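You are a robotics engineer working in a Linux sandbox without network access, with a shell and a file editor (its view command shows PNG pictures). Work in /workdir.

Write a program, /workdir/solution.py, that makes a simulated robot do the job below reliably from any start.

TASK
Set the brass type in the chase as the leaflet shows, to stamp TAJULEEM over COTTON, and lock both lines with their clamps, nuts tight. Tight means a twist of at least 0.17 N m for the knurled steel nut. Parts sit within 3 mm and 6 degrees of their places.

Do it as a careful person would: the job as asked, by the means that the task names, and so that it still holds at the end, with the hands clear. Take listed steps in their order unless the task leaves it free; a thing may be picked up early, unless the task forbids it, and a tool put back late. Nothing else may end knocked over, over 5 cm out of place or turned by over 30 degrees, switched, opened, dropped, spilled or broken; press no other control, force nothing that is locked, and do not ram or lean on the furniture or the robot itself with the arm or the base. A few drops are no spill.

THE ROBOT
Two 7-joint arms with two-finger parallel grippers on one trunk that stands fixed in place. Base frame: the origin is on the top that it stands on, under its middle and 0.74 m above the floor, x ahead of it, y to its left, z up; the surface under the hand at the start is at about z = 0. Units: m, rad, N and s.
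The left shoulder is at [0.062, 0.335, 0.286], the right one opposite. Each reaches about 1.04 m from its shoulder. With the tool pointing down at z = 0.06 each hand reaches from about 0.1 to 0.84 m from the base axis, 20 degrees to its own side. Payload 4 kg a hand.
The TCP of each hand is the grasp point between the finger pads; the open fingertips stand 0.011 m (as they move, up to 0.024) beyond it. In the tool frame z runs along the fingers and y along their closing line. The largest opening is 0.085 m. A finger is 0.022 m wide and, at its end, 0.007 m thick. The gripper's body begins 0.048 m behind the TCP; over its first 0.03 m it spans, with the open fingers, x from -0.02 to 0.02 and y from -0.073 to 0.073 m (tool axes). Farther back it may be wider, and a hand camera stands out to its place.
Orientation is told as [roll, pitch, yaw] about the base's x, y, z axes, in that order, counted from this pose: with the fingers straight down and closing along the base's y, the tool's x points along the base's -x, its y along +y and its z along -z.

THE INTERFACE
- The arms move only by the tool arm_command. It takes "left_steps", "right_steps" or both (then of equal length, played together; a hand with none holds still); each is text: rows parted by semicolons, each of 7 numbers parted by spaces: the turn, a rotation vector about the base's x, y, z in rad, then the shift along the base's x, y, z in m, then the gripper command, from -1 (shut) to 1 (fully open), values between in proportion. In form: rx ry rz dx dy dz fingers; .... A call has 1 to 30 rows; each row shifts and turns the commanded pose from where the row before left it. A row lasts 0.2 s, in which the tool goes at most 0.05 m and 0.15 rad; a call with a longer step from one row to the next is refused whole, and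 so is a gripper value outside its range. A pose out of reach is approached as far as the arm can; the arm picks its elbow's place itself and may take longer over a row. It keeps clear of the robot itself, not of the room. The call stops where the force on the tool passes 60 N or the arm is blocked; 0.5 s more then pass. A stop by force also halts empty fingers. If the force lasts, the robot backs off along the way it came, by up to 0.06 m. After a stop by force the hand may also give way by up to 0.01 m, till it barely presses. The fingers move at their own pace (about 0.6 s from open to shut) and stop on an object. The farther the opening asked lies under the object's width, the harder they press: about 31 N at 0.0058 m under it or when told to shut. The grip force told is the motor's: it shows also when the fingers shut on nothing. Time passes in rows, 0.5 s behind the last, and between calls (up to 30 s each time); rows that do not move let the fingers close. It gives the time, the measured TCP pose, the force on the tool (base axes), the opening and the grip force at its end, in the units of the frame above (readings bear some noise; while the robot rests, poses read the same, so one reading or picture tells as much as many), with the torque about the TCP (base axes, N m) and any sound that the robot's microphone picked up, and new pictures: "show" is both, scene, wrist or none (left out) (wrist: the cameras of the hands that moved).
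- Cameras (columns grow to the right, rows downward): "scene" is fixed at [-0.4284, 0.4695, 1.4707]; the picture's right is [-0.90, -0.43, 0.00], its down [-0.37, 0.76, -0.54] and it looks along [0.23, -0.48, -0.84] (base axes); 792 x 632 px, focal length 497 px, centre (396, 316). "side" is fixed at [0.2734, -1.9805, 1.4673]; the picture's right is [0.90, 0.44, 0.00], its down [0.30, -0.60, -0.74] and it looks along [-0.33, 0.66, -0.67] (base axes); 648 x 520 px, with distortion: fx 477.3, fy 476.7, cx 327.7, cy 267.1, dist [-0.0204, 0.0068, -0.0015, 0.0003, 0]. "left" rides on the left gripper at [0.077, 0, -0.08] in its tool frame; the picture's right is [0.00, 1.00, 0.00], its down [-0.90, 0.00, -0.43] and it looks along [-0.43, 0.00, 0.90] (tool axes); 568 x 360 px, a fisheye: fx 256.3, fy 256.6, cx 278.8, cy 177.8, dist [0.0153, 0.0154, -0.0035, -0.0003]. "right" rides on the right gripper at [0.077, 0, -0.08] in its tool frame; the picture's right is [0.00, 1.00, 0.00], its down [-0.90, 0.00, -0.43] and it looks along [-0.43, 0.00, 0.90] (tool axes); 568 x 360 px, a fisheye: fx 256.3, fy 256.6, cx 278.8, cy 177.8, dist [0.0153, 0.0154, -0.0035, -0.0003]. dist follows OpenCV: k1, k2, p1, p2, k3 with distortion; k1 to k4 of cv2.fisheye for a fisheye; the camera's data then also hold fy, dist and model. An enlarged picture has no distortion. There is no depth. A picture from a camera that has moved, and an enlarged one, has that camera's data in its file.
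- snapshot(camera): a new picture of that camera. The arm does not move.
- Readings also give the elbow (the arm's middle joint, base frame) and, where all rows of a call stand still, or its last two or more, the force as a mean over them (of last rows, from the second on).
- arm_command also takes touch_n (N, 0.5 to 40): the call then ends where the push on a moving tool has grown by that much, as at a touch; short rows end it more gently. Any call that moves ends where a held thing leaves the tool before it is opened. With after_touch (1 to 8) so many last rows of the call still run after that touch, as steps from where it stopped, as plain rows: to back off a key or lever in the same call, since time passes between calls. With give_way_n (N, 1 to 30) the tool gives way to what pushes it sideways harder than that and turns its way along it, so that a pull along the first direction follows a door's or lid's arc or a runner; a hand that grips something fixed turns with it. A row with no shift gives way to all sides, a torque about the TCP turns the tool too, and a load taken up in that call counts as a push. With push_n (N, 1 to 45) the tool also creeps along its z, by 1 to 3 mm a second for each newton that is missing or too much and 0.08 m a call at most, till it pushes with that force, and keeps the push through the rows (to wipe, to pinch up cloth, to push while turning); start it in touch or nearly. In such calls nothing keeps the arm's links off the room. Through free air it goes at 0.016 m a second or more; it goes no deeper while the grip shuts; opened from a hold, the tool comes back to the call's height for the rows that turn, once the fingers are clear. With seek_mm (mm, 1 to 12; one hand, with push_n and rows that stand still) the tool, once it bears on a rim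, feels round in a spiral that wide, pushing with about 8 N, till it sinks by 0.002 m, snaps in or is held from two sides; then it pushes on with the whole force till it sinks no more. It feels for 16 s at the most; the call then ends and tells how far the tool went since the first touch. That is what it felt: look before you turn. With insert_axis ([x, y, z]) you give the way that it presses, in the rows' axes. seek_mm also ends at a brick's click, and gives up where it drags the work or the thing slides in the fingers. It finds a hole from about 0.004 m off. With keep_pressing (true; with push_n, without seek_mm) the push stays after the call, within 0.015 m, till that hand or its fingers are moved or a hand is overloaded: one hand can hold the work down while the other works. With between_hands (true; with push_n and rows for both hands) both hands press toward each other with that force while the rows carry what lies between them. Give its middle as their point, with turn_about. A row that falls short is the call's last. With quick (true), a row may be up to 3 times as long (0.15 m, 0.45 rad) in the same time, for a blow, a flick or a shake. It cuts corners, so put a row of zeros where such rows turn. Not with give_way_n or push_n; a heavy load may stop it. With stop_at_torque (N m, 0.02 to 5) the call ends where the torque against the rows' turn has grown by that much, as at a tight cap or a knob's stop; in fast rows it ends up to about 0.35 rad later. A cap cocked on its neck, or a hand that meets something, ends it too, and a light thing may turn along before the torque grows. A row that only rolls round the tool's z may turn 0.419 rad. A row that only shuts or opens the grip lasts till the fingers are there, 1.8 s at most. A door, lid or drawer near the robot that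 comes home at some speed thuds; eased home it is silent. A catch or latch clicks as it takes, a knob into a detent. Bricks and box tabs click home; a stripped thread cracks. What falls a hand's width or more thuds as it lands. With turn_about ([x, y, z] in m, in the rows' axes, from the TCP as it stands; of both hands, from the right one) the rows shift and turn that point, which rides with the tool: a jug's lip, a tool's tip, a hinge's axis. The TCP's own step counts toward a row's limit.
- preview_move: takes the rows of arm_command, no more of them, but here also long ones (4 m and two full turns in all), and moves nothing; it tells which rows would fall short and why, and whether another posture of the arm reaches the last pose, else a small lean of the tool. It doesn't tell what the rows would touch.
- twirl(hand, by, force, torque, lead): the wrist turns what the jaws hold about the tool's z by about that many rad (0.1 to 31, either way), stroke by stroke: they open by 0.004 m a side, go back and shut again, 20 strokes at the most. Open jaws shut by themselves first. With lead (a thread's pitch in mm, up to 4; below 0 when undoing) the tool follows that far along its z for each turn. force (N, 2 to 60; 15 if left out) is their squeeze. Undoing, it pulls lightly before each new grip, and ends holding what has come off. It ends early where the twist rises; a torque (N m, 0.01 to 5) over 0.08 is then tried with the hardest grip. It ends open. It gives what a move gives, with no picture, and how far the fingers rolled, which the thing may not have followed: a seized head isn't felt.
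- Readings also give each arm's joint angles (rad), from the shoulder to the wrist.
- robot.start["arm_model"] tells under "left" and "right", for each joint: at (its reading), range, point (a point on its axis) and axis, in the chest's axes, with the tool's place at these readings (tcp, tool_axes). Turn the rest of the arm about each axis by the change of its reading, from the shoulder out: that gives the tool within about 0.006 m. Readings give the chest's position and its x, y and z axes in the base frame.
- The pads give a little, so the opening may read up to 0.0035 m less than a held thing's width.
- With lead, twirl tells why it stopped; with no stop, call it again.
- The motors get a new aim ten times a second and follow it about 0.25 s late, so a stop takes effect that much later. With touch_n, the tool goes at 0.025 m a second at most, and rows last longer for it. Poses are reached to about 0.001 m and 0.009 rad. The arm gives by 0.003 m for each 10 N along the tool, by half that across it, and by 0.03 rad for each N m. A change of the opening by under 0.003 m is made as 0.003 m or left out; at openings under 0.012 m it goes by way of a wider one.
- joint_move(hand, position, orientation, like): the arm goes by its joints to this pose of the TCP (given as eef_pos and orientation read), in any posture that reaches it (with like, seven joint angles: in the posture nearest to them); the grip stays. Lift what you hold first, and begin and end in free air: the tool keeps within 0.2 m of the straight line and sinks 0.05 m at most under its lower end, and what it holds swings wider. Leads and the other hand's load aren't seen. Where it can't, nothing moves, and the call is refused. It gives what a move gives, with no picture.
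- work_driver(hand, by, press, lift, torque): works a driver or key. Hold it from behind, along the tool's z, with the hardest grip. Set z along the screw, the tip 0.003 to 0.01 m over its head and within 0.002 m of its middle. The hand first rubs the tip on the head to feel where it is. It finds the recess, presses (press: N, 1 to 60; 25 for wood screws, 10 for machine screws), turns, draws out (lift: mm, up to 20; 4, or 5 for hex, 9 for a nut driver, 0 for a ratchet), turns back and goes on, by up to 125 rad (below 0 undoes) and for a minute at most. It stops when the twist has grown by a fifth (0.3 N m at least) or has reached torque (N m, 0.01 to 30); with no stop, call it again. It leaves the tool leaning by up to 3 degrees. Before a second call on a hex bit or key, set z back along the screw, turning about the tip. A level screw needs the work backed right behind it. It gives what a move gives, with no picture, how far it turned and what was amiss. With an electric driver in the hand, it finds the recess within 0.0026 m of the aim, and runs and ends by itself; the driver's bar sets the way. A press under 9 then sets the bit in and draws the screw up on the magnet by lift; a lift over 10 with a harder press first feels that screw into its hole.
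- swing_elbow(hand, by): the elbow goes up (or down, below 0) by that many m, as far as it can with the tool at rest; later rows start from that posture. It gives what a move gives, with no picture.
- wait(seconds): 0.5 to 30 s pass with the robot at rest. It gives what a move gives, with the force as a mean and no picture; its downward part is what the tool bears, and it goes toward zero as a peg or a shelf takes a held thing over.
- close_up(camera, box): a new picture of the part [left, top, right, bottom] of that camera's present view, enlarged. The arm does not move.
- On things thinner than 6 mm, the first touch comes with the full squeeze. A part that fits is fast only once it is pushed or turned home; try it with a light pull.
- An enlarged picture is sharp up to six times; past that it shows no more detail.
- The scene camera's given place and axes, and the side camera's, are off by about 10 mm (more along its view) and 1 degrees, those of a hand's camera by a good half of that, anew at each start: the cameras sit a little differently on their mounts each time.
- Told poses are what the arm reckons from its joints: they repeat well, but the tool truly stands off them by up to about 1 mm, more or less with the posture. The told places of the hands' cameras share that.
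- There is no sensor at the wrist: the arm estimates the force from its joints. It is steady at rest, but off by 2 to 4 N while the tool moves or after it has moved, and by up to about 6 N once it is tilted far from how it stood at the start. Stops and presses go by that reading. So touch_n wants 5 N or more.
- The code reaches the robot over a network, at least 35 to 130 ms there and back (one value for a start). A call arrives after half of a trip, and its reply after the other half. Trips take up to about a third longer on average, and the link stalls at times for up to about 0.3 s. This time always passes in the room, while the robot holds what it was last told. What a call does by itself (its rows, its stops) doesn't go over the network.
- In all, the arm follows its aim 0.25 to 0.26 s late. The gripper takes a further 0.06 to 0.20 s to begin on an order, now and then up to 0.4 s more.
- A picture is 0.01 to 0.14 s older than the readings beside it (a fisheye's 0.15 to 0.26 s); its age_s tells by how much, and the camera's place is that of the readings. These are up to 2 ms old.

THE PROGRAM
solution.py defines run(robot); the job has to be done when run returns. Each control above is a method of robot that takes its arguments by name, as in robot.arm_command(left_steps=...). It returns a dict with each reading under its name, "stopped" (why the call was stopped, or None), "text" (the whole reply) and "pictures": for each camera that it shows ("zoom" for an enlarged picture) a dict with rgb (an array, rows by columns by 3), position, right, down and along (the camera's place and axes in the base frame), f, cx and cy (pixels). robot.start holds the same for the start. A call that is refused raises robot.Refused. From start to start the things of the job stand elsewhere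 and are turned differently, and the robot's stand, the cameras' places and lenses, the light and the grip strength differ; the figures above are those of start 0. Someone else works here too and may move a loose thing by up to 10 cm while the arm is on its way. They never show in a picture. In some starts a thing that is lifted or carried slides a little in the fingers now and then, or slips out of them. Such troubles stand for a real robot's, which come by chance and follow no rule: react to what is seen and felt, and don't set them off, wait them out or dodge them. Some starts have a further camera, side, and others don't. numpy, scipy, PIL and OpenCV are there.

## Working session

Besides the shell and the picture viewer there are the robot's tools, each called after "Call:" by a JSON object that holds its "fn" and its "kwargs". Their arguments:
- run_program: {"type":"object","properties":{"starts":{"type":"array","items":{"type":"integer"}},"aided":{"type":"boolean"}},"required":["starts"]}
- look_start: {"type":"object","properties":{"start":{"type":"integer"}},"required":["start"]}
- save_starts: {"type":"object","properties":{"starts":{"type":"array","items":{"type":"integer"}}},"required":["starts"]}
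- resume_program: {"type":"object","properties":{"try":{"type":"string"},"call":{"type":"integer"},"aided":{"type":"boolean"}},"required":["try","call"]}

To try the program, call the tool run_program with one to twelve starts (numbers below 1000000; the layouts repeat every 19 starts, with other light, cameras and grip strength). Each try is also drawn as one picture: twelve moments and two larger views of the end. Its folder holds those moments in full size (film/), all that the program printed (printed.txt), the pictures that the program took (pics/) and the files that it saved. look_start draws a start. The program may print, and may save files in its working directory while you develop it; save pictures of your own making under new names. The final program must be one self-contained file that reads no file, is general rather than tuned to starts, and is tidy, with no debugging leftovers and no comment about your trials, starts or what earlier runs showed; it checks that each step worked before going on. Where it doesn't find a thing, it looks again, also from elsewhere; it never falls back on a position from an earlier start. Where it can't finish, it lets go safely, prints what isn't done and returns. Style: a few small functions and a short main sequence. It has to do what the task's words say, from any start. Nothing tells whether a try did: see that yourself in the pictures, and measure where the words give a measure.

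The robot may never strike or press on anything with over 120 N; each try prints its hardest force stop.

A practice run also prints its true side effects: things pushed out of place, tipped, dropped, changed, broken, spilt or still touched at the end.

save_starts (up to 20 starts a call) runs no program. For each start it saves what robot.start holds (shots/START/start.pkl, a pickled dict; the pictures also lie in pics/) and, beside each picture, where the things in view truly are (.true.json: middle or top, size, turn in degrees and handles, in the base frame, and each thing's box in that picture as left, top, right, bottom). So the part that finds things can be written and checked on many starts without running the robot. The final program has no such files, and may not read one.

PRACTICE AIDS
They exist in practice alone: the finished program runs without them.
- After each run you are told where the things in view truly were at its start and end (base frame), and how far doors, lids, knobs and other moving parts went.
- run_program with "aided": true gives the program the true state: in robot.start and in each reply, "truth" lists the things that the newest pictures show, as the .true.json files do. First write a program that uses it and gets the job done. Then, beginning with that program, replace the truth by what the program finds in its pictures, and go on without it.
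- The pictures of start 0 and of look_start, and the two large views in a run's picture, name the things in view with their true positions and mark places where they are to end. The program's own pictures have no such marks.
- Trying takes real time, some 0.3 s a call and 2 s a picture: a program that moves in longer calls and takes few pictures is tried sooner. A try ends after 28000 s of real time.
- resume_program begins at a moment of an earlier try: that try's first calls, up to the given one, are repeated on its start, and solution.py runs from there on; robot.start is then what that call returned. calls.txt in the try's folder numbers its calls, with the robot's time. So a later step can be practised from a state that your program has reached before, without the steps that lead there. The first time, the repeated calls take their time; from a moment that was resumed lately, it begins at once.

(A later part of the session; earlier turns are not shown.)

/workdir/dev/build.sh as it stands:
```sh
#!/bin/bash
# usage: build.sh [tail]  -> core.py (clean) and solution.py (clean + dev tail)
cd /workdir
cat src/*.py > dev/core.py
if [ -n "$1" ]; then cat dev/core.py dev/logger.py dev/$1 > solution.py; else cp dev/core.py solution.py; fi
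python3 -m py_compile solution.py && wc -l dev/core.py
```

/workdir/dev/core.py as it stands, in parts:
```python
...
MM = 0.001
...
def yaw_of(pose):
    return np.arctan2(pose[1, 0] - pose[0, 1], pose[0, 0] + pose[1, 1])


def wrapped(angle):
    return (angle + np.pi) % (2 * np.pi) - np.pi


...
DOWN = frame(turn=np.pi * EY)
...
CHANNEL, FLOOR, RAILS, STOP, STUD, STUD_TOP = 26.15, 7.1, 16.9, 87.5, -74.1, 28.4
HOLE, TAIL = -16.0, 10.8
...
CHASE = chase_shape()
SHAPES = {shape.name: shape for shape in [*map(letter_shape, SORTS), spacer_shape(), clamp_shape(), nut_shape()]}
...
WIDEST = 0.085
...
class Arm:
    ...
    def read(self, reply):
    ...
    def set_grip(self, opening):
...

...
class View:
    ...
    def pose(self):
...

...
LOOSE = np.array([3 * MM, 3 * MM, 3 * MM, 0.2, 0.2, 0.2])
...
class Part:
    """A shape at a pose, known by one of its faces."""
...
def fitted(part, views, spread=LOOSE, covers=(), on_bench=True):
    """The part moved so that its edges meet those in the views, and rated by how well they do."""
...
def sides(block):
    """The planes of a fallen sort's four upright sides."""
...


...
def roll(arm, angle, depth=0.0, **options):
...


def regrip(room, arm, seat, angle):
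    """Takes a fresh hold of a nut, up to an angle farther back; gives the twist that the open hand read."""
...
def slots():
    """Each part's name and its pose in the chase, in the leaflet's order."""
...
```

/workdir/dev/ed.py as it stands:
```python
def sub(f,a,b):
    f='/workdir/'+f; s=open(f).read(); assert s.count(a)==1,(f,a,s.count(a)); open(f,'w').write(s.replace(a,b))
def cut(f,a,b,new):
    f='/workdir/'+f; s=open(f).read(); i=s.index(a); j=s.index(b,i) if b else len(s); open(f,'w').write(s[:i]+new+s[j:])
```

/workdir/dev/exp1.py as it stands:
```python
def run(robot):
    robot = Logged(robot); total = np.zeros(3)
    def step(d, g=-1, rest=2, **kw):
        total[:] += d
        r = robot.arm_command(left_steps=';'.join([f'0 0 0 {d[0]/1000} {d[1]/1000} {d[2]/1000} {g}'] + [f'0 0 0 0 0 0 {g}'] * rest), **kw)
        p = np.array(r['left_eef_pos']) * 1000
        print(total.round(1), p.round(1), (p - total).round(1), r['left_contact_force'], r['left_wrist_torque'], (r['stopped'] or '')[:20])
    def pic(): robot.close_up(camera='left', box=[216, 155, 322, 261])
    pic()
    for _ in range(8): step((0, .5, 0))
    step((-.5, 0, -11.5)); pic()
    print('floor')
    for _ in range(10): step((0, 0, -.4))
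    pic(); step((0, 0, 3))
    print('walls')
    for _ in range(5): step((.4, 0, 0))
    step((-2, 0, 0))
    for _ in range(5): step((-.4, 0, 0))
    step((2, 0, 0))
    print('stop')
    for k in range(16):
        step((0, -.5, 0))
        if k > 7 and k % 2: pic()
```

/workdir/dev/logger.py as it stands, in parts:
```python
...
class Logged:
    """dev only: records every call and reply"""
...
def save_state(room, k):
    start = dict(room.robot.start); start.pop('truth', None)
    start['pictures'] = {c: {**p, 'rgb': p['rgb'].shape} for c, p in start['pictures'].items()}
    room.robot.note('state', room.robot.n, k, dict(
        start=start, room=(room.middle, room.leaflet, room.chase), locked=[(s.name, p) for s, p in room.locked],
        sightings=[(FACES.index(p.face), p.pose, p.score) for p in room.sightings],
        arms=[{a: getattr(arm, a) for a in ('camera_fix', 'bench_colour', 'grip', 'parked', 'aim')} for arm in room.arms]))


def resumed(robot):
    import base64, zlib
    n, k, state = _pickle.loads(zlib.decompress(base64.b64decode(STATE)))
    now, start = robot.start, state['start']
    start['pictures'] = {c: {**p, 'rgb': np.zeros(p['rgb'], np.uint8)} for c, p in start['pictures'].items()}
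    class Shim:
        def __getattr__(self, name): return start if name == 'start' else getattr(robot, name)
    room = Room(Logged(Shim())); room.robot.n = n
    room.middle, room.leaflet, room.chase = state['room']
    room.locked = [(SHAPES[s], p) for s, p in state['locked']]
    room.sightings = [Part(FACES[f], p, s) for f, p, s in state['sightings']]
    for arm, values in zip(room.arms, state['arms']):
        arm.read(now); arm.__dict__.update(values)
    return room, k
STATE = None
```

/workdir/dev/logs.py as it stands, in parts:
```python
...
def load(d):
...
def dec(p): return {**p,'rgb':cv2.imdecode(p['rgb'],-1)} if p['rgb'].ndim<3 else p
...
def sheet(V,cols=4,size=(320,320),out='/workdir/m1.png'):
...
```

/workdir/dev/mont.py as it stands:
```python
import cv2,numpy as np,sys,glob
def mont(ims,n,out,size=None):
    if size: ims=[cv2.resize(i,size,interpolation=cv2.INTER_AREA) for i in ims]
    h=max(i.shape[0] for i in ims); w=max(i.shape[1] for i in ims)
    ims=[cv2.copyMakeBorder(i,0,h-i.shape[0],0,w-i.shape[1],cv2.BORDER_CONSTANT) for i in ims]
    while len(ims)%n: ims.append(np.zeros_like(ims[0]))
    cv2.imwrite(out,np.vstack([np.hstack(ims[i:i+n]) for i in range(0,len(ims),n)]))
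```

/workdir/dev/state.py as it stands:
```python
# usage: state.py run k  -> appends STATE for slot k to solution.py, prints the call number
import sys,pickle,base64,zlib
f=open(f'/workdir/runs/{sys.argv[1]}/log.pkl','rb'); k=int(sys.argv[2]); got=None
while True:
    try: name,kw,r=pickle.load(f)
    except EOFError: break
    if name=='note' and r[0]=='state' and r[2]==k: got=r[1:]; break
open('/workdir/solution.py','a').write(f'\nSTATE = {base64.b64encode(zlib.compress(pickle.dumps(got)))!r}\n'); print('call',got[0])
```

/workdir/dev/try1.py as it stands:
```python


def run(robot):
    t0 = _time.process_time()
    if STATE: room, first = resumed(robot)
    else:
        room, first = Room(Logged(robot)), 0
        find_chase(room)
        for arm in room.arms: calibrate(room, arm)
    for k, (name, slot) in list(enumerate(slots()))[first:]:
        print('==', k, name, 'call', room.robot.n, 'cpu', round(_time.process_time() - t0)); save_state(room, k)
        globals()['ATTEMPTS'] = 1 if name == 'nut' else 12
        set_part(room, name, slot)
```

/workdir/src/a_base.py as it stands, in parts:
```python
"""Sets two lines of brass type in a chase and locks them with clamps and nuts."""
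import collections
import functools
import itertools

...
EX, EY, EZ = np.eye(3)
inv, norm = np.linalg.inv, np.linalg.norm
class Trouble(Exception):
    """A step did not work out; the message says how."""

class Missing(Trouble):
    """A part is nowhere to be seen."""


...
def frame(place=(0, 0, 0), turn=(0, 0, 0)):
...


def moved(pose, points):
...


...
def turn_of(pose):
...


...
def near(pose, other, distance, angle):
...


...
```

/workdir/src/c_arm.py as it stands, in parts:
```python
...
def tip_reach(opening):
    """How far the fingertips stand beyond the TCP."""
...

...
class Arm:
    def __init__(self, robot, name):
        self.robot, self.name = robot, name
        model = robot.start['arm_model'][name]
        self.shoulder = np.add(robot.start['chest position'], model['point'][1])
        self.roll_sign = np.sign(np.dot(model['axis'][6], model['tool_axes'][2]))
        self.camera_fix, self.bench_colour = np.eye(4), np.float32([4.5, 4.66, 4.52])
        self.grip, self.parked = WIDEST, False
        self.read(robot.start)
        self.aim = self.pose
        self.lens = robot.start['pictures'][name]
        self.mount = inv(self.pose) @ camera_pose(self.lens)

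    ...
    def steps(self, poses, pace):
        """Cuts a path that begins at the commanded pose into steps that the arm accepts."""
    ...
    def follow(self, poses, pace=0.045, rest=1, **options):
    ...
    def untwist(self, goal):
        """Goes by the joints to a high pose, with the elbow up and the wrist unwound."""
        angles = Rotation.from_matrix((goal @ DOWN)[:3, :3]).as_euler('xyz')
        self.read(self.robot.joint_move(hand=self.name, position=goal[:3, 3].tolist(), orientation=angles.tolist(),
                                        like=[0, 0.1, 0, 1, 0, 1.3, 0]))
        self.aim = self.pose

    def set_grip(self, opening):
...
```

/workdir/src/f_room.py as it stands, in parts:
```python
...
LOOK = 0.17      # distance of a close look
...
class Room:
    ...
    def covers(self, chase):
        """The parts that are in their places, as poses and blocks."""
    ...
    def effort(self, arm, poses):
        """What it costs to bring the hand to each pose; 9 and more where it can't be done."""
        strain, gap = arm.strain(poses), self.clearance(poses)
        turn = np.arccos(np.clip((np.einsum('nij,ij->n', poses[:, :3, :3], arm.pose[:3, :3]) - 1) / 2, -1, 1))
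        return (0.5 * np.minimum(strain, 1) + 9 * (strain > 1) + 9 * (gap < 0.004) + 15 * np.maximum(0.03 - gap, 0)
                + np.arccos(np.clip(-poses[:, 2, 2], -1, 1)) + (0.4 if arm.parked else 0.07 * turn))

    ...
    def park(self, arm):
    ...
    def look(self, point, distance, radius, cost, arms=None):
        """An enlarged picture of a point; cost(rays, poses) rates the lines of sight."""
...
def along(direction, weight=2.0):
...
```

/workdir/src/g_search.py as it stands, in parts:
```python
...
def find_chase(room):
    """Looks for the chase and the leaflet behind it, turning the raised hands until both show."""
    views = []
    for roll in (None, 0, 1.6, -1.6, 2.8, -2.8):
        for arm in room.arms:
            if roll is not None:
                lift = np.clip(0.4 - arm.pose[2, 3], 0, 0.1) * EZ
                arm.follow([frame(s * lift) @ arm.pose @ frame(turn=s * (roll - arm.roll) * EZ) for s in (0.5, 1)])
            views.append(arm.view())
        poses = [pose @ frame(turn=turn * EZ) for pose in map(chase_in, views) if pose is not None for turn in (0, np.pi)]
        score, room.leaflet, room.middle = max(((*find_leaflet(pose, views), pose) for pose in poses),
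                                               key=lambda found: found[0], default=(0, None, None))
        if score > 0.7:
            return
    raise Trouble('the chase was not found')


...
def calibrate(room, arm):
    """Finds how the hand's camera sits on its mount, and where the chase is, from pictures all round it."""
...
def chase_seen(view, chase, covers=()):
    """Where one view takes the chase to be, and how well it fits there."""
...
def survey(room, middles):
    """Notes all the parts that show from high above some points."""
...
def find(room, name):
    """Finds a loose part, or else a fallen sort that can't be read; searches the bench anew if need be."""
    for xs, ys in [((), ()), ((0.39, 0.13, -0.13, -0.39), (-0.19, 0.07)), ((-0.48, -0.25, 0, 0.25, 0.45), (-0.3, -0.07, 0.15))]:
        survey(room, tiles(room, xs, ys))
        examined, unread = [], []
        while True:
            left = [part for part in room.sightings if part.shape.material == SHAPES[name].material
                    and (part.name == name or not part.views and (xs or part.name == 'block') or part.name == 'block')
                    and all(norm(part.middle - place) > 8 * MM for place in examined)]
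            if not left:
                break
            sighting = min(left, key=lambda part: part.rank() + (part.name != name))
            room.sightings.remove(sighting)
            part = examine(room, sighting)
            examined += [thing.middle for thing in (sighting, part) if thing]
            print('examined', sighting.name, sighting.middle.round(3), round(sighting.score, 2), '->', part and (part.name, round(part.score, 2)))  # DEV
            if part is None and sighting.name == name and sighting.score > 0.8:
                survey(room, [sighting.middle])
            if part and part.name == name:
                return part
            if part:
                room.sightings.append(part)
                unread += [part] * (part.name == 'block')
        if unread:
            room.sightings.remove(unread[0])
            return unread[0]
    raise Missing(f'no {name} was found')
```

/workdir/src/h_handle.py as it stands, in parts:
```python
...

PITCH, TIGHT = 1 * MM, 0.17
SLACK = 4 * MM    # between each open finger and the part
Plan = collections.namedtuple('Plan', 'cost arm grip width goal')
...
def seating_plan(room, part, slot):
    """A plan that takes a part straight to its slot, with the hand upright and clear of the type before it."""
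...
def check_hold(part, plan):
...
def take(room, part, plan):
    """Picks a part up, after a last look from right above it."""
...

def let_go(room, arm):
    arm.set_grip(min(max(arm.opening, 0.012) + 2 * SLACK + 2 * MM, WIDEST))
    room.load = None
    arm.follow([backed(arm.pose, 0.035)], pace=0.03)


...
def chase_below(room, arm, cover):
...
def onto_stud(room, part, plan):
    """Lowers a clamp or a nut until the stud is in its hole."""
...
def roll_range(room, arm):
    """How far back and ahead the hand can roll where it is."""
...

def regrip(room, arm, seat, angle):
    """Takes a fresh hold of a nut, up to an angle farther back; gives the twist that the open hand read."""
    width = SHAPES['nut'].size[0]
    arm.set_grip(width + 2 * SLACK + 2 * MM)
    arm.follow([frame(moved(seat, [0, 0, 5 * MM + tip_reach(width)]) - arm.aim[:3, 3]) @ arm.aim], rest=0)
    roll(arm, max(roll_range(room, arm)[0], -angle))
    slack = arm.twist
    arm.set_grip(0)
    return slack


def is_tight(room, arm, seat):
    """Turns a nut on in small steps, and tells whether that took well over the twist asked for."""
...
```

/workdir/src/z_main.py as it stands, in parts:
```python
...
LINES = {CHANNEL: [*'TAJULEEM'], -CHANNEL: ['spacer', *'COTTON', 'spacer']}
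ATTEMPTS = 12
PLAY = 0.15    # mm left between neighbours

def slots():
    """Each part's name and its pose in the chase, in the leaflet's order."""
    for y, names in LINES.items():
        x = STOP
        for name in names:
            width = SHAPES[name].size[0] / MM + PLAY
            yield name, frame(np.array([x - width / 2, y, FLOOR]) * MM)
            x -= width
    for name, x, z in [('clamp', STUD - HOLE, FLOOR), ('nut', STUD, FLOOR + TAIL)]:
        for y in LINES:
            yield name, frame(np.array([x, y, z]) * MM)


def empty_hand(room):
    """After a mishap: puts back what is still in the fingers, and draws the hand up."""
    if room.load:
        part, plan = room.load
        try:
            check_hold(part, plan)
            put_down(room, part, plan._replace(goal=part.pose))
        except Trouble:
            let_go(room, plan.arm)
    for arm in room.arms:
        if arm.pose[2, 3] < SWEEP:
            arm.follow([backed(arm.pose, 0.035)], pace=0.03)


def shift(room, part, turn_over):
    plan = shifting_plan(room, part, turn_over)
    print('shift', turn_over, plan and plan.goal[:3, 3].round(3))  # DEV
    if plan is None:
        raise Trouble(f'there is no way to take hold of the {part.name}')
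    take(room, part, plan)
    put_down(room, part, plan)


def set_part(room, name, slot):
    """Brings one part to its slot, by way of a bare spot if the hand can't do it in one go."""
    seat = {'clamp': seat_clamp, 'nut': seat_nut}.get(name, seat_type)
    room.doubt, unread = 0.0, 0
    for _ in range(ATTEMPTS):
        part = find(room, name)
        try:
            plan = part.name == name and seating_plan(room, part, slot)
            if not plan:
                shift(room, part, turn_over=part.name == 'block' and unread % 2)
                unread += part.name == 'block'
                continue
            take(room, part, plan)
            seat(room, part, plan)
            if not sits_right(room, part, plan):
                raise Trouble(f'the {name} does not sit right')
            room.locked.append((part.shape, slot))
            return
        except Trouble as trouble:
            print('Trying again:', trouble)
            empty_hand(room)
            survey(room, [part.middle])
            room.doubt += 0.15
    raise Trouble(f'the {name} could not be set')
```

Call:
{"fn": "resume_program", "kwargs": {"try": "021_start2", "call": 750, "aided": true}}

```text
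start 2: the program ran to its end; ended at 1282 s after 62 calls; force stops 0; side effects: none; picture: runs/022_start2/film.png
truly, at the start (base frame, m): brass t letter middle [0.207, -0.195, 0.012], turned -105.0 degrees; brass a letter middle [0.234, -0.091, 0.012], turned -72.0 degrees; brass j letter middle [0.266, 0.024, 0.012], turned -152.0 degrees; brass u letter middle [0.442, -0.275, 0.012], turned 156.0 degrees; brass l letter middle [0.173, 0.164, 0.012], turned 35.0 degrees; brass e letter middle [0.454, 0.011, 0.012], turned 76.0 degrees; brass e letter middle [0.196, 0.046, 0.012], turned 165.0 degrees; brass m letter middle [0.254, 0.218, 0.012], turned 4.0 degrees; blue wedge clamp middle [0.13, 0.244, 0.01], turned -16.0 degrees; blank spacer middle [0.44, 0.185, 0.01], turned -45.0 degrees; brass c letter middle [0.402, 0.503, 0.012], turned -153.0 degrees; brass o letter middle [0.316, -0.195, 0.02], turned 49.0 degrees; brass t letter middle [0.365, 0.385, 0.02], turned 34.0 degrees; brass t letter middle [0.341, -0.145, 0.022], turned 95.0 degrees; brass o letter middle [0.209, 0.004, 0.012], turned 148.0 degrees; brass n letter middle [0.444, -0.044, 0.012], turned 72.0 degrees
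truly, at the end (base frame, m): blue wedge clamp middle [0.329, 0.139, 0.018], turned -91.0 degrees; brass t letter middle [0.329, 0.058, 0.02], turned -90.0 degrees; brass t letter middle [0.329, 0.044, 0.02], turned -90.0 degrees; brass o letter middle [0.329, 0.029, 0.02], turned 90.0 degrees; blue wedge clamp middle [0.381, 0.138, 0.018], turned -90.0 degrees; knurled steel nut middle [0.381, 0.155, 0.024], turned -108.0 degrees; knurled steel nut middle [0.229, 0.124, 0.005], turned 84.0 degrees; steel chase middle [0.355, 0.081, 0.015], turned -90.0 degrees; type leaflet middle [0.592, 0.037, 0.133], turned -89.0 degrees
begin [] tool yaw 98.0
['fingers rolled: 4.102', 'stopped: the twist at the wrist rose to the torque asked for']
twirl 0.07 [] tool yaw 74.4
['fingers rolled: 0.035', 'stopped: the twist at the wrist rose to the torque asked for']
twirl 0.12 [] tool yaw 73.7
['fingers rolled: 0.0', 'stopped: the twist at the wrist rose to the torque asked for']
twirl 0.17 [] tool yaw 73.8
['fingers rolled: 0.017', 'stopped: the twist at the wrist rose to the torque asked for']
twirl 0.17 [] tool yaw 73.4
['fingers rolled: 2.461', 'stopped: the twist at the wrist rose to the torque asked for']
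twirl 0.25 [] tool yaw 107.1
['fingers rolled: 6.912', 'stopped: the twist at the wrist rose to the torque asked for']
twirl 0.25 [] tool yaw 70.4
['fingers rolled: 1.309']
twirl 0.35 [] tool yaw -47.1
[0.46, 0.31, 0.27, 0.26, 0.32, 0.27, 0.22, 0.09, -0.08, 0.1, 0.18, 0.28] [32, 36, 36, 39, 39, 39, 39, 36, 36, 32, 29, 29]
slip stroke [] tool yaw 107.3
[0.18, 0.42, 0.22, 0.32, 0.22, 0.21, 0.1, 0.18, 0.19, 0.16, 0.16, 0.1] [29, 32, 36, 36, 39, 39, 39, 39, 36, 36, 36, 32]
slip stroke [] tool yaw 147.7
```

```bash
cd /workdir && python3 - <<'EOF'
import sys; sys.path.insert(0,'dev')
from logs import *
L=[x for x in load('runs/022_start2') if x[0]!='note']
V={}
for n,(name,kw,r) in enumerate(L):
    if name=='close_up':
        V[n]=dec(r['pictures']['zoom'])['rgb'][:,:,::-1].copy(); print(n,[t.get('name') for t in r.get('truth',[])], r['pictures']['zoom'].get('age_s'))
sheet(V,5,(256,256))
EOF
```

```text
2 ['brass t letter', 'brass a letter', 'brass j letter', 'brass u letter', 'brass l letter', 'brass e letter', 'brass e letter', 'brass m letter', 'blue wedge clamp', 'blank spacer', 'brass c letter', 'brass o letter', 'brass t letter', 'brass t letter', 'brass o letter', 'brass n letter'] 0.186
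5 ['brass t letter', 'brass a letter', 'brass j letter', 'brass u letter', 'brass l letter', 'brass e letter', 'brass e letter', 'brass m letter', 'blue wedge clamp', 'blank spacer', 'brass c letter', 'brass o letter', 'brass t letter', 'brass t letter', 'brass o letter', 'brass n letter'] 0.176
8 ['brass t letter', 'brass a letter', 'brass j letter', 'brass u letter', 'brass l letter', 'brass e letter', 'brass e letter', 'brass m letter', 'blue wedge clamp', 'blank spacer', 'brass c letter', 'brass o letter', 'brass t letter', 'brass t letter', 'brass o letter', 'brass n letter'] 0.196
11 ['brass t letter', 'brass a letter', 'brass j letter', 'brass u letter', 'brass l letter', 'brass e letter', 'brass e letter', 'brass m letter', 'blue wedge clamp', 'blank spacer', 'brass c letter', 'brass o letter', 'brass t letter', 'brass t letter', 'brass o letter', 'brass n letter'] 0.188
14 ['brass t letter', 'brass a letter', 'brass j letter', 'brass u letter', 'brass l letter', 'brass e letter', 'brass e letter', 'brass m letter', 'blue wedge clamp', 'blank spacer', 'brass c letter', 'brass o letter', 'brass t letter', 'brass t letter', 'brass o letter', 'brass n letter'] 0.195
17 ['brass t letter', 'brass a letter', 'brass j letter', 'brass u letter', 'brass l letter', 'brass e letter', 'brass e letter', 'brass m letter', 'blue wedge clamp', 'blank spacer', 'brass c letter', 'brass o letter', 'brass t letter', 'brass t letter', 'brass o letter', 'brass n letter'] 0.193
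20 ['brass t letter', 'brass a letter', 'brass j letter', 'brass u letter', 'brass l letter', 'brass e letter', 'brass e letter', 'brass m letter', 'blue wedge clamp', 'blank spacer', 'brass c letter', 'brass o letter', 'brass t letter', 'brass t letter', 'brass o letter', 'brass n letter'] 0.176
23 ['brass t letter', 'brass a letter', 'brass j letter', 'brass u letter', 'brass l letter', 'brass e letter', 'brass e letter', 'brass m letter', 'blue wedge clamp', 'blank spacer', 'brass c letter', 'brass o letter', 'brass t letter', 'brass t letter', 'brass o letter', 'brass n letter'] 0.207
43 ['brass t letter', 'brass a letter', 'brass j letter', 'brass u letter', 'brass l letter', 'brass e letter', 'brass e letter', 'brass m letter', 'blue wedge clamp', 'blank spacer', 'brass c letter', 'brass o letter', 'brass t letter', 'brass t letter', 'brass o letter', 'brass n letter'] 0.196
62 ['brass t letter', 'brass a letter', 'brass j letter', 'brass u letter', 'brass l letter', 'brass e letter', 'brass e letter', 'brass m letter', 'blue wedge clamp', 'blank spacer', 'brass c letter', 'brass o letter', 'brass t letter', 'brass t letter', 'brass o letter', 'brass n letter'] 0.181
```

View /workdir/m1.png

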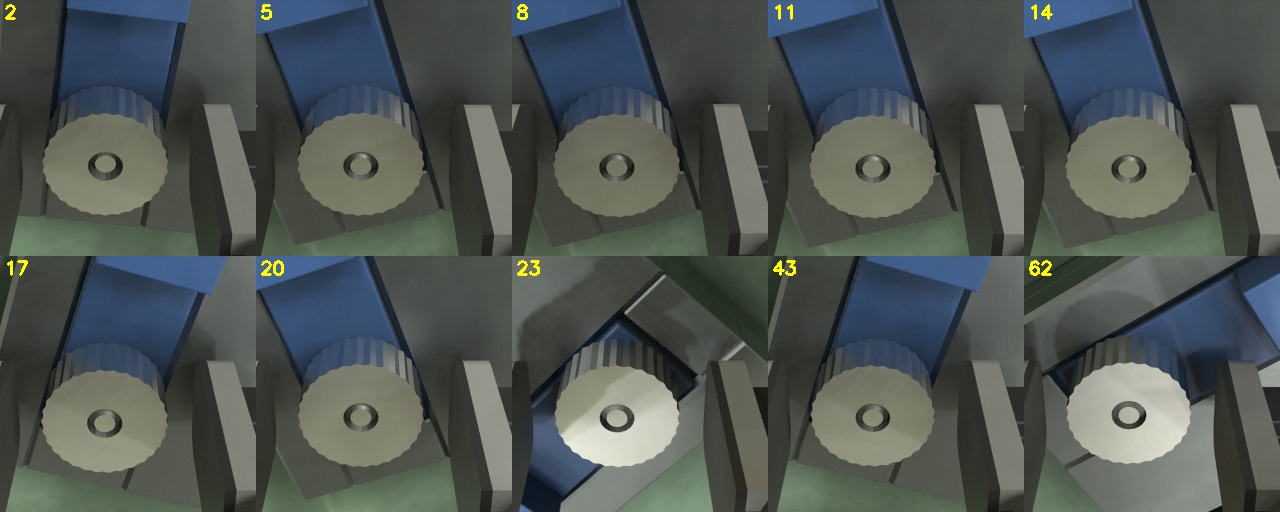

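```bash
cd /workdir && cat > dev/exp4.py <<'EOF'


def run(robot):
    room, _ = resumed(robot); robot = room.robot; arm = room.arms[0]; arm.aim = arm.pose; arm.grip = 0; arm.parked = False; room.arms[1].parked = True
    seat = room.chase @ list(slots())[18][1]
    seat[:2, 3] = arm.pose[:2, 3]
    def truth():
        r = robot.snapshot(camera='left')
        t = [t for t in r['truth'] if 'nut' in t['name'] and t['middle'][0] > 0.36]
        return t and ([v for k, v in t[0].items() if 'turn' in k][0], t[0]['middle'][2])
    regrip(room, arm, seat, 6); roll(arm, 3.0, 1.5 * MM); regrip(room, arm, seat, 2.0)
    for k in range(6):
        arm.set_grip(0.034); roll(arm, wrapped(yaw_of(arm.pose @ DOWN) - np.radians(172))); slack = arm.twist; arm.set_grip(0)
        out = []
        for _ in range(6):
            roll(arm, 0.12); out.append((round(float(arm.twist), 2), round(arm.opening * 1e4 - 200), truth()))
        print(round(slack, 2), out)
    arm.set_grip(0.034)
    r = arm.read(robot.twirl(hand='left', by=5, lead=1, torque=0.5)); arm.aim = arm.pose
    print([l[:160] for l in r['text'].split('\n') if 'twist' in l or 'rolled' in l][:2])
    roll(arm, wrapped(yaw_of(arm.pose @ DOWN) - np.radians(150))); print(truth())
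EOF
dev/build.sh exp4.py && python3 dev/state.py 014_start2 18
```

```text
1374 dev/core.py
call 598
```

Call:
{"fn": "resume_program", "kwargs": {"try": "021_start2", "call": 750, "aided": true}}

```text
start 2: the program ran to its end; ended at 1175 s after 103 calls; force stops 0; side effects: none; picture: runs/023_start2/film.png
truly, at the start (base frame, m): brass t letter middle [0.207, -0.195, 0.012], turned -105.0 degrees; brass a letter middle [0.234, -0.091, 0.012], turned -72.0 degrees; brass j letter middle [0.266, 0.024, 0.012], turned -152.0 degrees; brass u letter middle [0.442, -0.275, 0.012], turned 156.0 degrees; brass l letter middle [0.173, 0.164, 0.012], turned 35.0 degrees; brass e letter middle [0.454, 0.011, 0.012], turned 76.0 degrees; brass e letter middle [0.196, 0.046, 0.012], turned 165.0 degrees; brass m letter middle [0.254, 0.218, 0.012], turned 4.0 degrees; blue wedge clamp middle [0.13, 0.244, 0.01], turned -16.0 degrees; blank spacer middle [0.44, 0.185, 0.01], turned -45.0 degrees; brass c letter middle [0.402, 0.503, 0.012], turned -153.0 degrees; brass o letter middle [0.316, -0.195, 0.02], turned 49.0 degrees; brass t letter middle [0.365, 0.385, 0.02], turned 34.0 degrees; brass t letter middle [0.341, -0.145, 0.022], turned 95.0 degrees; brass o letter middle [0.209, 0.004, 0.012], turned 148.0 degrees; brass n letter middle [0.444, -0.044, 0.012], turned 72.0 degrees
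truly, at the end (base frame, m): brass t letter middle [0.381, 0.001, 0.02], turned -90.0 degrees; brass a letter middle [0.381, 0.016, 0.02], turned -90.0 degrees; brass j letter middle [0.381, 0.03, 0.02], turned -90.0 degrees; brass u letter middle [0.381, 0.044, 0.02], turned -90.0 degrees; brass l letter middle [0.381, 0.058, 0.02], turned -90.0 degrees; brass e letter middle [0.381, 0.07, 0.02], turned -90.0 degrees; brass e letter middle [0.381, 0.084, 0.02], turned -90.0 degrees; brass m letter middle [0.381, 0.1, 0.02], turned -90.0 degrees; blue wedge clamp middle [0.329, 0.14, 0.018], turned -91.0 degrees; blank spacer middle [0.329, 0.0, 0.018], turned 90.0 degrees; brass c letter middle [0.329, 0.013, 0.02], turned -90.0 degrees; brass o letter middle [0.329, 0.074, 0.02], turned 90.0 degrees; brass t letter middle [0.329, 0.058, 0.02], turned -90.0 degrees; brass t letter middle [0.329, 0.044, 0.02], turned -90.0 degrees; brass o letter middle [0.329, 0.029, 0.02], turned 90.0 degrees; brass n letter middle [0.329, 0.091, 0.02], turned 90.0 degrees
0.06 [(0.24, 32, []), (0.25, 32, []), (0.18, 32, []), (0.16, 32, []), (0.19, 32, []), (0.27, 32, [])]
0.04 [(-0.05, 29, []), (0.16, 29, []), (0.12, 29, []), (0.28, 29, []), (0.29, 29, []), (0.04, 29, [])]
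-0.01 [(-0.08, 32, []), (0.08, 29, []), (0.22, 29, []), (0.21, 32, []), (0.12, 36, []), (0.14, 39, [])]
0.06 [(0.16, 39, []), (0.18, 36, []), (0.08, 32, []), (0.26, 32, []), (0.23, 36, []), (0.25, 39, [])]
0.12 [(0.22, 39, []), (0.09, 36, []), (0.06, 32, []), (0.4, 32, []), (0.36, 36, []), (0.2, 39, [])]
0.08 [(0.19, 39, []), (0.14, 36, []), (-0.06, 32, []), (0.36, 32, []), (0.23, 36, []), (0.26, 39, [])]
['fingers rolled: 3.683']
[]
```

```bash
cd /workdir && python3 - <<'EOF'
import sys; sys.path.insert(0,'dev')
from logs import *
L=[x for x in load('runs/023_start2') if x[0]!='note']
S=[r for name,kw,r in L if name=='snapshot']
for r in S[:7]: print(len(r['truth']), [t['name'][:9] for t in r['truth']][-5:])
print(S[0]['truth'][0])
EOF
```

```text
16 ['brass o l', 'brass t l', 'brass t l', 'brass o l', 'brass n l']
16 ['brass o l', 'brass t l', 'brass t l', 'brass o l', 'brass n l']
16 ['brass o l', 'brass t l', 'brass t l', 'brass o l', 'brass n l']
16 ['brass o l', 'brass t l', 'brass t l', 'brass o l', 'brass n l']
16 ['brass o l', 'brass t l', 'brass t l', 'brass o l', 'brass n l']
16 ['brass o l', 'brass t l', 'brass t l', 'brass o l', 'brass n l']
16 ['brass o l', 'brass t l', 'brass t l', 'brass o l', 'brass n l']
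{'name': 'brass t letter', 'centre': [0.381, 0.001, 0.02], 'size': [0.014, 0.021, 0.023], 'yaw': -90.0, 'tilt': 0, 'foot_top_z': [0.008, 0.031]}
```

```bash
cd /workdir && python3 - <<'EOF'
s=open('dev/exp4.py').read()
s=s.replace("r = robot.snapshot(camera='left')","r = robot.arm_command(left_steps=f'0 0 0 0 0 0 {2 * arm.grip / WIDEST - 1}', show='wrist')").replace("t['middle'][0]","t['centre'][0]").replace("([v for k, v in t[0].items() if 'turn' in k][0], t[0]['middle'][2])","t[0]['yaw']").replace("range(6):\n        arm.set","range(5):\n        arm.set")
open('dev/exp4.py','w').write(s)
EOF
dev/build.sh exp4.py && python3 dev/state.py 014_start2 18
```

```text
1374 dev/core.py
call 598
```

Call:
{"fn": "resume_program", "kwargs": {"try": "021_start2", "call": 750, "aided": true}}

```text
start 2: the program ran to its end; ended at 1186 s after 88 calls; force stops 0; side effects: none; picture: runs/024_start2/film.png
truly, at the start (base frame, m): brass t letter middle [0.207, -0.195, 0.012], turned -105.0 degrees; brass a letter middle [0.234, -0.091, 0.012], turned -72.0 degrees; brass j letter middle [0.266, 0.024, 0.012], turned -152.0 degrees; brass u letter middle [0.442, -0.275, 0.012], turned 156.0 degrees; brass l letter middle [0.173, 0.164, 0.012], turned 35.0 degrees; brass e letter middle [0.454, 0.011, 0.012], turned 76.0 degrees; brass e letter middle [0.196, 0.046, 0.012], turned 165.0 degrees; brass m letter middle [0.254, 0.218, 0.012], turned 4.0 degrees; blue wedge clamp middle [0.13, 0.244, 0.01], turned -16.0 degrees; blank spacer middle [0.44, 0.185, 0.01], turned -45.0 degrees; brass c letter middle [0.402, 0.503, 0.012], turned -153.0 degrees; brass o letter middle [0.316, -0.195, 0.02], turned 49.0 degrees; brass t letter middle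 [0.365, 0.385, 0.02], turned 34.0 degrees; brass t letter middle [0.341, -0.145, 0.022], turned 95.0 degrees; brass o letter middle [0.209, 0.004, 0.012], turned 148.0 degrees; brass n letter middle [0.444, -0.044, 0.012], turned 72.0 degrees
truly, at the end (base frame, m): brass t letter middle [0.381, 0.001, 0.02], turned -90.0 degrees; brass a letter middle [0.381, 0.016, 0.02], turned -90.0 degrees; brass j letter middle [0.381, 0.03, 0.02], turned -90.0 degrees; brass u letter middle [0.381, 0.044, 0.02], turned -90.0 degrees; brass l letter middle [0.381, 0.058, 0.02], turned -90.0 degrees; brass e letter middle [0.381, 0.07, 0.02], turned -90.0 degrees; brass e letter middle [0.381, 0.084, 0.02], turned -90.0 degrees; brass m letter middle [0.381, 0.1, 0.02], turned -90.0 degrees; blue wedge clamp middle [0.329, 0.14, 0.018], turned -91.0 degrees; blank spacer middle [0.329, 0.0, 0.018], turned 90.0 degrees; brass c letter middle [0.329, 0.013, 0.02], turned -90.0 degrees; brass o letter middle [0.329, 0.074, 0.02], turned 90.0 degrees; brass t letter middle [0.329, 0.058, 0.02], turned -90.0 degrees; brass t letter middle [0.329, 0.044, 0.02], turned -90.0 degrees; brass o letter middle [0.329, 0.029, 0.02], turned 90.0 degrees; brass n letter middle [0.329, 0.091, 0.02], turned 90.0 degrees
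0.07 [(0.21, 32, []), (0.01, 32, []), (0.08, 32, []), (0.16, 32, []), (0.15, 32, []), (0.01, 32, [])]
0.07 [(0.15, 29, []), (0.13, 29, []), (0.17, 29, []), (0.13, 29, []), (0.17, 29, []), (0.19, 29, [])]
0.07 [(0.15, 32, []), (0.11, 29, []), (0.15, 29, []), (0.08, 29, []), (0.08, 29, []), (0.13, 29, [])]
0.03 [(0.19, 32, []), (0.23, 29, []), (0.34, 29, []), (0.37, 32, []), (0.48, 36, []), (0.24, 39, [])]
0.14 [(0.27, 39, []), (0.17, 36, []), (0.02, 32, []), (0.22, 32, []), (0.22, 36, []), (0.15, 39, [])]
['fingers rolled: 3.683']
[]
```

```bash
cd /workdir/dev && python3 - <<'EOF'
from ed import *
sub('src/a_base.py', '''class Missing(Trouble):
    """A part is nowhere to be seen."""
''', '''class Stuck(Exception):
    """The job can't go on; the message says why."""
''')
sub('src/a_base.py', "import collections\n", "import collections\nimport contextlib\n")
sub('src/g_search.py', "raise Missing(f'no {name} was found')", "raise Stuck(f'no {name} was found')")
sub('src/g_search.py', "raise Trouble('the chase was not found')", "raise Stuck('the chase was not found')")
sub('src/c_arm.py', '''        self.read(self.robot.joint_move(hand=self.name, position=goal[:3, 3].tolist(), orientation=angles.tolist(),
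                                        like=[0, 0.1, 0, 1, 0, 1.3, 0]))
        self.aim = self.pose
''', '''        with contextlib.suppress(self.robot.Refused):
            self.read(self.robot.joint_move(hand=self.name, position=goal[:3, 3].tolist(), orientation=angles.tolist(),
                                            like=[0, 0.1, 0, 1, 0, 1.3, 0]))
            self.aim = self.pose
''')
sub('src/c_arm.py', "self.grip, self.parked = WIDEST, False", "self.grip, self.parked, self.usable = WIDEST, False, True")
sub('src/f_room.py', "9 * (strain > 1) + 9 * (gap < 0.004) + 15", "9 * ((strain > 1) | (gap < 0.004) | (not arm.usable)) + 15")
cut('src/h_handle.py', 'def regrip', None, '''def is_tight(arm, slack):
    """Turns on in small steps. A nut is tight when it takes the twist and the pads ride over its knurl."""
    readings = []
    for _ in range(10):
        roll(arm, PROBE / 10)
        readings.append((arm.twist - slack, arm.opening))
    twists, openings = np.transpose(readings)
    print('  twists', round(slack, 2), twists.round(2), (openings * 1e4 - 200).round())  # DEV
    return twists.max() > 1.2 * TIGHT and np.abs(np.diff(openings)).sum() > 1.2 * MM


def seat_nut(room, part, plan):
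    """Puts a nut on its stud and screws it down, stroke by stroke, until two holds in a row find it tight."""
    arm = plan.arm
    place = moved(onto_stud(room, part, plan).goal, [0, 0, 5 * MM + tip_reach(plan.width)])
    room.load, turned, proofs = None, 0.0, 0
    while proofs < 2 and turned < 14 * 2 * np.pi:
        loosen_grip(arm)
        arm.follow([frame(place - arm.aim[:3, 3]) @ arm.aim], rest=0)
        roll(arm, max(roll_range(room, arm)[0], -1.2 if proofs else -5))
        slack, stroke = arm.twist, 0.2 if proofs else np.clip(roll_range(room, arm)[1] - PROBE, 0, 4)
        arm.set_grip(0)
        check_hold(part, plan)
        roll(arm, stroke, 1 * MM + PITCH * stroke / (2 * np.pi))
        proofs = proofs + 1 if is_tight(arm, slack) else 0
        turned += stroke + PROBE
    let_go(room, arm)
    if proofs < 2:
        raise Stuck('a nut does not get tight')


# ---------------------------------------------------------------- checking

def seen_in_slot(room, face, slot, chase, view):
    """The part that a picture shows near a slot, and whether it sits right."""
    expected = Part(face, chase @ slot)
    others = [(pose, blocks) for pose, blocks in room.covers(chase) if not near(pose, expected.pose, 3 * MM, 4)]
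    seen = fitted(expected, [view], LOOSE / 2, others + [(chase, CHASE.blocks)], on_bench=False)
    off = inv(expected.pose) @ seen.pose  # DEV
    print('sits', face.shape.name, round(seen.score, 2), (off[:3, 3] / MM).round(1), np.degrees(turn_of(off)).round(1))  # DEV
    return seen.score > 0.5 and near(seen.pose, expected.pose, 2 * MM, 0.07)


def misplaced(room, placed):
    """Which of some parts, given as faces and slots, do not show in their slots from any of several sides."""
    for sight in ([0, 0.2, -1], [0.3, -0.2, -1], [-0.3, 0, -1]):
        unseen, placed = list(placed), []
        while unseen:
            point = (room.chase @ unseen[0][1])[:3, 3] + 0.02 * EZ
            wide = room.look(point, LOOK, 0.11, along(room.chase[:3, :3] @ sight))
            close = [item for item in unseen if norm((room.chase @ item[1])[:3, 3] - point) < 0.065]
            unseen = [item for item in unseen if all(item is not other for other in close)]
            if wide:
                chase, view = chase_seen(wide, room.chase, room.covers(room.chase))[0], wide.arm.view(point, 0.07)
                close = [item for item in close if not seen_in_slot(room, *item, chase, view)]
            placed += close
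    return placed


def sits_right(room, part, plan):
    """Whether the part shows in its slot, from where the hand is or else from farther off."""
    slot, (chase, _) = inv(room.chase) @ plan.goal, chase_below(room, plan.arm, (plan.goal, part.shape.blocks))
    view = plan.arm.view(moved(plan.goal, part.shape.middle), 0.02 + part.shape.size[0] / 2)
    return seen_in_slot(room, part.face, slot, chase, view) or not misplaced(room, [(part.face, slot)])
''')
sub('src/h_handle.py', "PITCH, TIGHT = 1 * MM, 0.17\n", "PITCH, TIGHT, PROBE = 1 * MM, 0.17, 0.7    # the thread, the least twist in N m, the turn that tests it\n")
sub('src/h_handle.py', '''def let_go(room, arm):
    arm.set_grip(min(max(arm.opening, 0.012) + 2 * SLACK + 2 * MM, WIDEST))
''', '''def loosen_grip(arm):
    arm.set_grip(min(max(arm.opening, 0.012) + 2 * SLACK + 2 * MM, WIDEST))


def let_go(room, arm):
    loosen_grip(arm)
''')
cut('src/z_main.py', 'def set_part', None, '''def set_part(room, name, slot):
    """Brings one part to its slot, by way of a bare spot if the hand can't do it in one go."""
    seat = {'clamp': seat_clamp, 'nut': seat_nut}.get(name, seat_type)
    failures, unread = 0, 0
    for _ in range(ATTEMPTS):
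        part, room.doubt = find(room, name), 0.15 * failures
        try:
            plan = part.name == name and failures % 4 < 3 and seating_plan(room, part, slot)
            if not plan:
                failures += failures % 4 == 3
                shift(room, part, turn_over=part.name == 'block' and unread % 2)
                unread += part.name == 'block'
                continue
            take(room, part, plan)
            seat(room, part, plan)
            if not sits_right(room, part, plan):
                raise (Stuck if name == 'nut' else Trouble)(f'the {name} does not sit right')
            room.locked.append((part.shape, slot))
            return
        except Trouble as trouble:
            print('Trying again:', trouble)
            failures += 1
            empty_hand(room)
            survey(room, [part.middle])
    raise Stuck(f'the {name} could not be set')


def get_ready(room):
    find_chase(room)
    for arm in room.arms:
        arm.usable = calibrate(room, arm) or calibrate(room, arm)
    if room.chase is None:
        raise Stuck('the chase could not be measured')


def run(robot):
    room = Room(robot)
    try:
        get_ready(room)
        for name, slot in slots():
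            set_part(room, name, slot)
        wrong = misplaced(room, [(shape.faces[0], slot) for shape, slot in room.locked])
        print('Out of place: ' + ', '.join(face.shape.name for face, _ in wrong) if wrong else 'Both lines are locked.')
    except (Stuck, Trouble, robot.Refused) as reason:
        print(f'Stopped, as {reason}. Not done:', ', '.join(name for name, _ in slots()[len(room.locked):]))
    stand_clear(room)
''')
sub('src/z_main.py', '''def shift(room''', '''def stand_clear(room):
    with contextlib.suppress(Trouble, room.robot.Refused):
        empty_hand(room)
        for arm in room.arms:
            if room.chase is not None and not arm.parked:
                room.park(arm)


def shift(room''')
cut('src/z_main.py', 'def slots', 'def empty_hand', '''def slots():
    """Each part's name and its pose in the chase, in the leaflet's order."""
    places = []
    for y, names in LINES.items():
        widths = np.array([SHAPES[name].size[0] / MM + PLAY for name in names])
        places += [(name, x, y, FLOOR) for name, x in zip(names, STOP - widths.cumsum() + widths / 2)]
    places += [('clamp', STUD - HOLE, y, FLOOR) for y in LINES] + [('nut', STUD, y, FLOOR + TAIL) for y in LINES]
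    return [(name, frame(np.multiply(place, MM))) for name, *place in places]


''')
open('/workdir/dev/try1.py','w').write('''

_run, _Room, _get_ready, _set_part, _slots = run, Room, get_ready, set_part, slots
def Room(robot):
    return resumed(robot)[0] if STATE else _Room(Logged(robot))
def get_ready(room):
    if not STATE: _get_ready(room)
def set_part(room, name, slot):
    k = [i for i, (_, s) in enumerate(_slots()) if np.allclose(s, slot)][0]
    if k < len(room.locked): return
    print('==', k, name, 'call', room.robot.n, 'cpu', round(_time.process_time())); save_state(room, k)
    _set_part(room, name, slot)
    if k == 19: print('== 20 call', room.robot.n); save_state(room, 20)
def run(robot):
    _run(robot)
    print(' ' * 3000)
''')
sub('dev/logger.py', "room = Room(Logged(Shim()))", "room = _Room(Logged(Shim()))")
sub('dev/logger.py', "('camera_fix', 'bench_colour', 'grip', 'parked', 'aim')", "('camera_fix', 'bench_colour', 'grip', 'parked', 'aim', 'usable')")
EOF
cd /workdir && dev/build.sh try1.py && python3 dev/state.py 014_start2 18
```

```text
1419 dev/core.py
call 598
```

Call:
{"fn": "resume_program", "kwargs": {"try": "014_start2", "call": 598}}

```text
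start 2: the program ran to its end; ended at 1416 s after 397 calls; force stops 0; side effects: none; picture: runs/025_start2/film.png
truly, at the start (base frame, m): brass t letter middle [0.207, -0.195, 0.012], turned -105.0 degrees; brass a letter middle [0.234, -0.091, 0.012], turned -72.0 degrees; brass j letter middle [0.266, 0.024, 0.012], turned -152.0 degrees; brass u letter middle [0.442, -0.275, 0.012], turned 156.0 degrees; brass l letter middle [0.173, 0.164, 0.012], turned 35.0 degrees; brass e letter middle [0.454, 0.011, 0.012], turned 76.0 degrees; brass e letter middle [0.196, 0.046, 0.012], turned 165.0 degrees; brass m letter middle [0.254, 0.218, 0.012], turned 4.0 degrees; blue wedge clamp middle [0.13, 0.244, 0.01], turned -16.0 degrees; blank spacer middle [0.44, 0.185, 0.01], turned -45.0 degrees; brass c letter middle [0.402, 0.503, 0.012], turned -153.0 degrees; brass o letter middle [0.316, -0.195, 0.02], turned 49.0 degrees; brass t letter middle [0.365, 0.385, 0.02], turned 34.0 degrees; brass t letter middle [0.341, -0.145, 0.022], turned 95.0 degrees; brass o letter middle [0.209, 0.004, 0.012], turned 148.0 degrees; brass n letter middle [0.444, -0.044, 0.012], turned 72.0 degrees
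truly, at the end (base frame, m): brass t letter middle [0.381, 0.001, 0.02], turned -90.0 degrees; brass a letter middle [0.381, 0.016, 0.02], turned -90.0 degrees; brass j letter middle [0.382, 0.03, 0.02], turned -90.0 degrees; brass u letter middle [0.381, 0.044, 0.02], turned -90.0 degrees; brass l letter middle [0.381, 0.058, 0.02], turned -90.0 degrees; brass e letter middle [0.381, 0.07, 0.02], turned -90.0 degrees; brass e letter middle [0.382, 0.084, 0.02], turned -90.0 degrees; brass m letter middle [0.382, 0.1, 0.02], turned -90.0 degrees; blue wedge clamp middle [0.33, 0.138, 0.018], turned -91.0 degrees; blank spacer middle [0.329, 0.0, 0.018], turned 90.0 degrees; brass c letter middle [0.329, 0.013, 0.02], turned -90.0 degrees; brass o letter middle [0.329, 0.074, 0.02], turned 90.0 degrees; brass t letter middle [0.33, 0.059, 0.02], turned -90.0 degrees; brass t letter middle [0.33, 0.045, 0.02], turned -90.0 degrees; brass o letter middle [0.329, 0.029, 0.02], turned 90.0 degrees; brass n letter middle [0.329, 0.091, 0.02], turned 90.0 degrees
```

```bash
cd /workdir && cut -c1-170 runs/025_start2/printed.txt
```

```text
== 18 nut call 598 cpu 0
examined nut [0.451 0.309 0.009] 0.96 -> ('nut', np.float64(0.8))
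take left 0.47 seen 0.83 [ 0.5  0.6 -0.2]
gripped 23.6 23.4 [-0.0002 -0.0001  0.0005]
aim 0.7 [ 0.3 -0.2  0.4] [-0.  -0.4 -0. ] chase 0.64 [0.1 0.3 0.5] [-0.02  0.05  0.04]
  stud [0.1 0.  6.7] [-2.3  0.5  6.7]
  twists 0.01 [0.13 0.19 0.17 0.26 0.14 0.06 0.08 0.09 0.1  0.03] [36. 36. 36. 36. 36. 36. 36. 36. 36. 36.]
  twists -0.01 [0.25 0.16 0.12 0.09 0.24 0.26 0.29 0.36 0.25 0.18] [29. 29. 29. 29. 29. 29. 29. 29. 29. 29.]
  twists 0.08 [ 0.04 -0.02 -0.    0.09 -0.01  0.07  0.11  0.05 -0.    0.11] [32. 32. 32. 32. 29. 29. 29. 29. 29. 29.]
  twists 0.16 [ 0.07 -0.03  0.03 -0.07 -0.02 -0.12 -0.11 -0.1  -0.01  0.1 ] [32. 32. 32. 32. 32. 32. 32. 32. 32. 32.]
  twists -0.01 [0.24 0.11 0.15 0.15 0.02 0.11 0.17 0.16 0.1  0.14] [29. 29. 29. 29. 29. 29. 29. 29. 29. 29.]
  twists 0.03 [ 0.03  0.03 -0.01 -0.05  0.    0.03  0.1   0.08  0.11  0.08] [32. 29. 29. 29. 29. 29. 29. 29. 29. 29.]
  twists 0.17 [-0.04  0.08  0.08  0.02 -0.02 -0.04 -0.17 -0.06 -0.15 -0.07] [29. 29. 29. 29. 29. 29. 29. 29. 29. 29.]
  twists 0.08 [0.12 0.06 0.06 0.13 0.05 0.01 0.03 0.12 0.11 0.14] [29. 29. 29. 29. 29. 29. 29. 29. 29. 29.]
  twists -0.02 [0.3  0.31 0.33 0.45 0.43 0.45 0.38 0.35 0.25 0.17] [36. 32. 29. 32. 36. 36. 39. 39. 39. 36.]
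  twists 0.13 [0.34 0.03 0.2  0.2  0.26 0.22 0.16 0.19 0.3  0.33] [36. 36. 39. 39. 39. 36. 32. 29. 32. 36.]
sits nut 0.77 [0.1 0.4 0.1] [-0.4  0.  -0. ]
== 19 nut call 785 cpu 3
examined nut [0.23  0.125 0.009] 0.94 -> ('nut', np.float64(0.79))
take right 1.11 seen 0.83 [-0.3 -1.  -0.2]
gripped 23.9 23.4 [-0.0006 -0.0002 -0.0002]
aim 0.75 [ 0.3  0.2 -0.8] [ 0.  -0.1  0. ] chase 0.59 [1.6 0.9 0.2] [-0.01  0.03 -0.25]
  stud [ 0.2 -0.1  6.4] [-0.2  0.8  3.8]
  twists -0.08 [ 0.09  0.17  0.08  0.09  0.21  0.04 -0.04  0.11  0.16  0.04] [39. 39. 39. 39. 39. 39. 39. 39. 39. 39.]
  twists -0.06 [-0.    0.07 -0.04 -0.12  0.01 -0.1  -0.04  0.04  0.21 -0.1 ] [32. 32. 32. 32. 32. 32. 32. 32. 32. 32.]
  twists -0.07 [ 0.11  0.02  0.18 -0.11  0.07  0.1  -0.08 -0.06  0.05 -0.01] [39. 39. 39. 39. 39. 39. 39. 39. 39. 39.]
  twists -0.03 [ 0.05  0.03  0.07  0.07 -0.05  0.09 -0.12  0.06 -0.01  0.13] [32. 32. 32. 32. 32. 32. 32. 32. 29. 29.]
  twists 0.02 [-0.11 -0.09 -0.02 -0.27  0.05 -0.14 -0.19 -0.04 -0.04  0.06] [39. 39. 39. 39. 39. 39. 39. 39. 39. 39.]
  twists -0.18 [0.18 0.18 0.2  0.11 0.15 0.18 0.18 0.1  0.01 0.19] [29. 29. 29. 29. 29. 29. 29. 29. 29. 29.]
  twists -0.11 [ 0.16  0.02  0.11 -0.04  0.07  0.11  0.06  0.19  0.22 -0.07] [39. 36. 36. 36. 36. 36. 36. 36. 36. 36.]
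  twists -0.14 [0.04 0.22 0.1  0.1  0.09 0.1  0.38 0.43 0.52 0.45] [29. 29. 29. 29. 29. 29. 32. 36. 36. 39.]
  twists -0.05 [ 0.11  0.08  0.21  0.43  0.32  0.1   0.2   0.08  0.13 -0.06] [36. 32. 29. 32. 36. 36. 39. 39. 36. 36.]
  twists -0.21 [0.4  0.26 0.43 0.31 0.26 0.39 0.27 0.5  0.43 0.4 ] [36. 39. 39. 39. 36. 32. 29. 32. 36. 36.]
sits nut 0.79 [-0.   0.3 -0.1] [ 0.1  0.1 -0. ]
== 20 call 981
sits T 0.86 [ 0.2 -0.2  0.5] [-0.3 -0.7 -0.5]
sits A 0.89 [-0.1  0.2  0.4] [ 0.2 -0.6  0.1]
sits J 0.81 [-0.1  0.3  0.3] [ 0.4 -0.8 -0.6]
sits U 0.8 [-0.   0.3  0.3] [ 0.5 -0.7 -1.2]
sits L 0.81 [-0.7 -0.5  0.4] [-0.8  0.8 -0.9]
sits spacer 0.92 [-0.5 -0.8 -0.1] [-2.5 -0.3 -0.2]
sits C 0.89 [-0.6 -0.   0.4] [ 0.   0.8 -0.6]
sits O 0.85 [-0.7  0.   0.5] [ 0.8  0.3 -0.3]
sits E 0.87 [-0.5 -0.1  0.2] [ 0.8 -0.1 -0.1]
sits E 0.85 [-0.5 -0.   0.4] [ 0.1 -0.1  0.3]
sits M 0.83 [-0.7  0.   0.6] [0.4 0.1 0. ]
sits T 0.79 [0.3 0.9 0.3] [ 1.5 -1.9 -0.6]
sits T 0.9 [-0.4 -0.   0.2] [ 0.2 -0.3  0.4]
sits O 0.86 [-0.3 -0.2  0.5] [ 0.3 -0.7 -0.1]
sits N 0.79 [-0.6  0.4  0.3] [-0.2 -0.1 -0.3]
sits spacer 0.91 [-0.7  0.2 -0.1] [ 0.9 -0.5 -0.5]
sits clamp 0.6 [ 0.8 -0.3  0.6] [0.8 0.6 1.2]
sits nut 0.78 [-0.4  0.3  0.1] [-1.  -0.5 -0. ]
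sits clamp 0.65 [ 0.4 -0.6  0.8] [0.7 1.2 0.6]
sits nut 0.75 [-0.3 -0.   0. ] [-0.4  0.1  0. ]
Both lines are locked.
                                                                                                                                                                          
```

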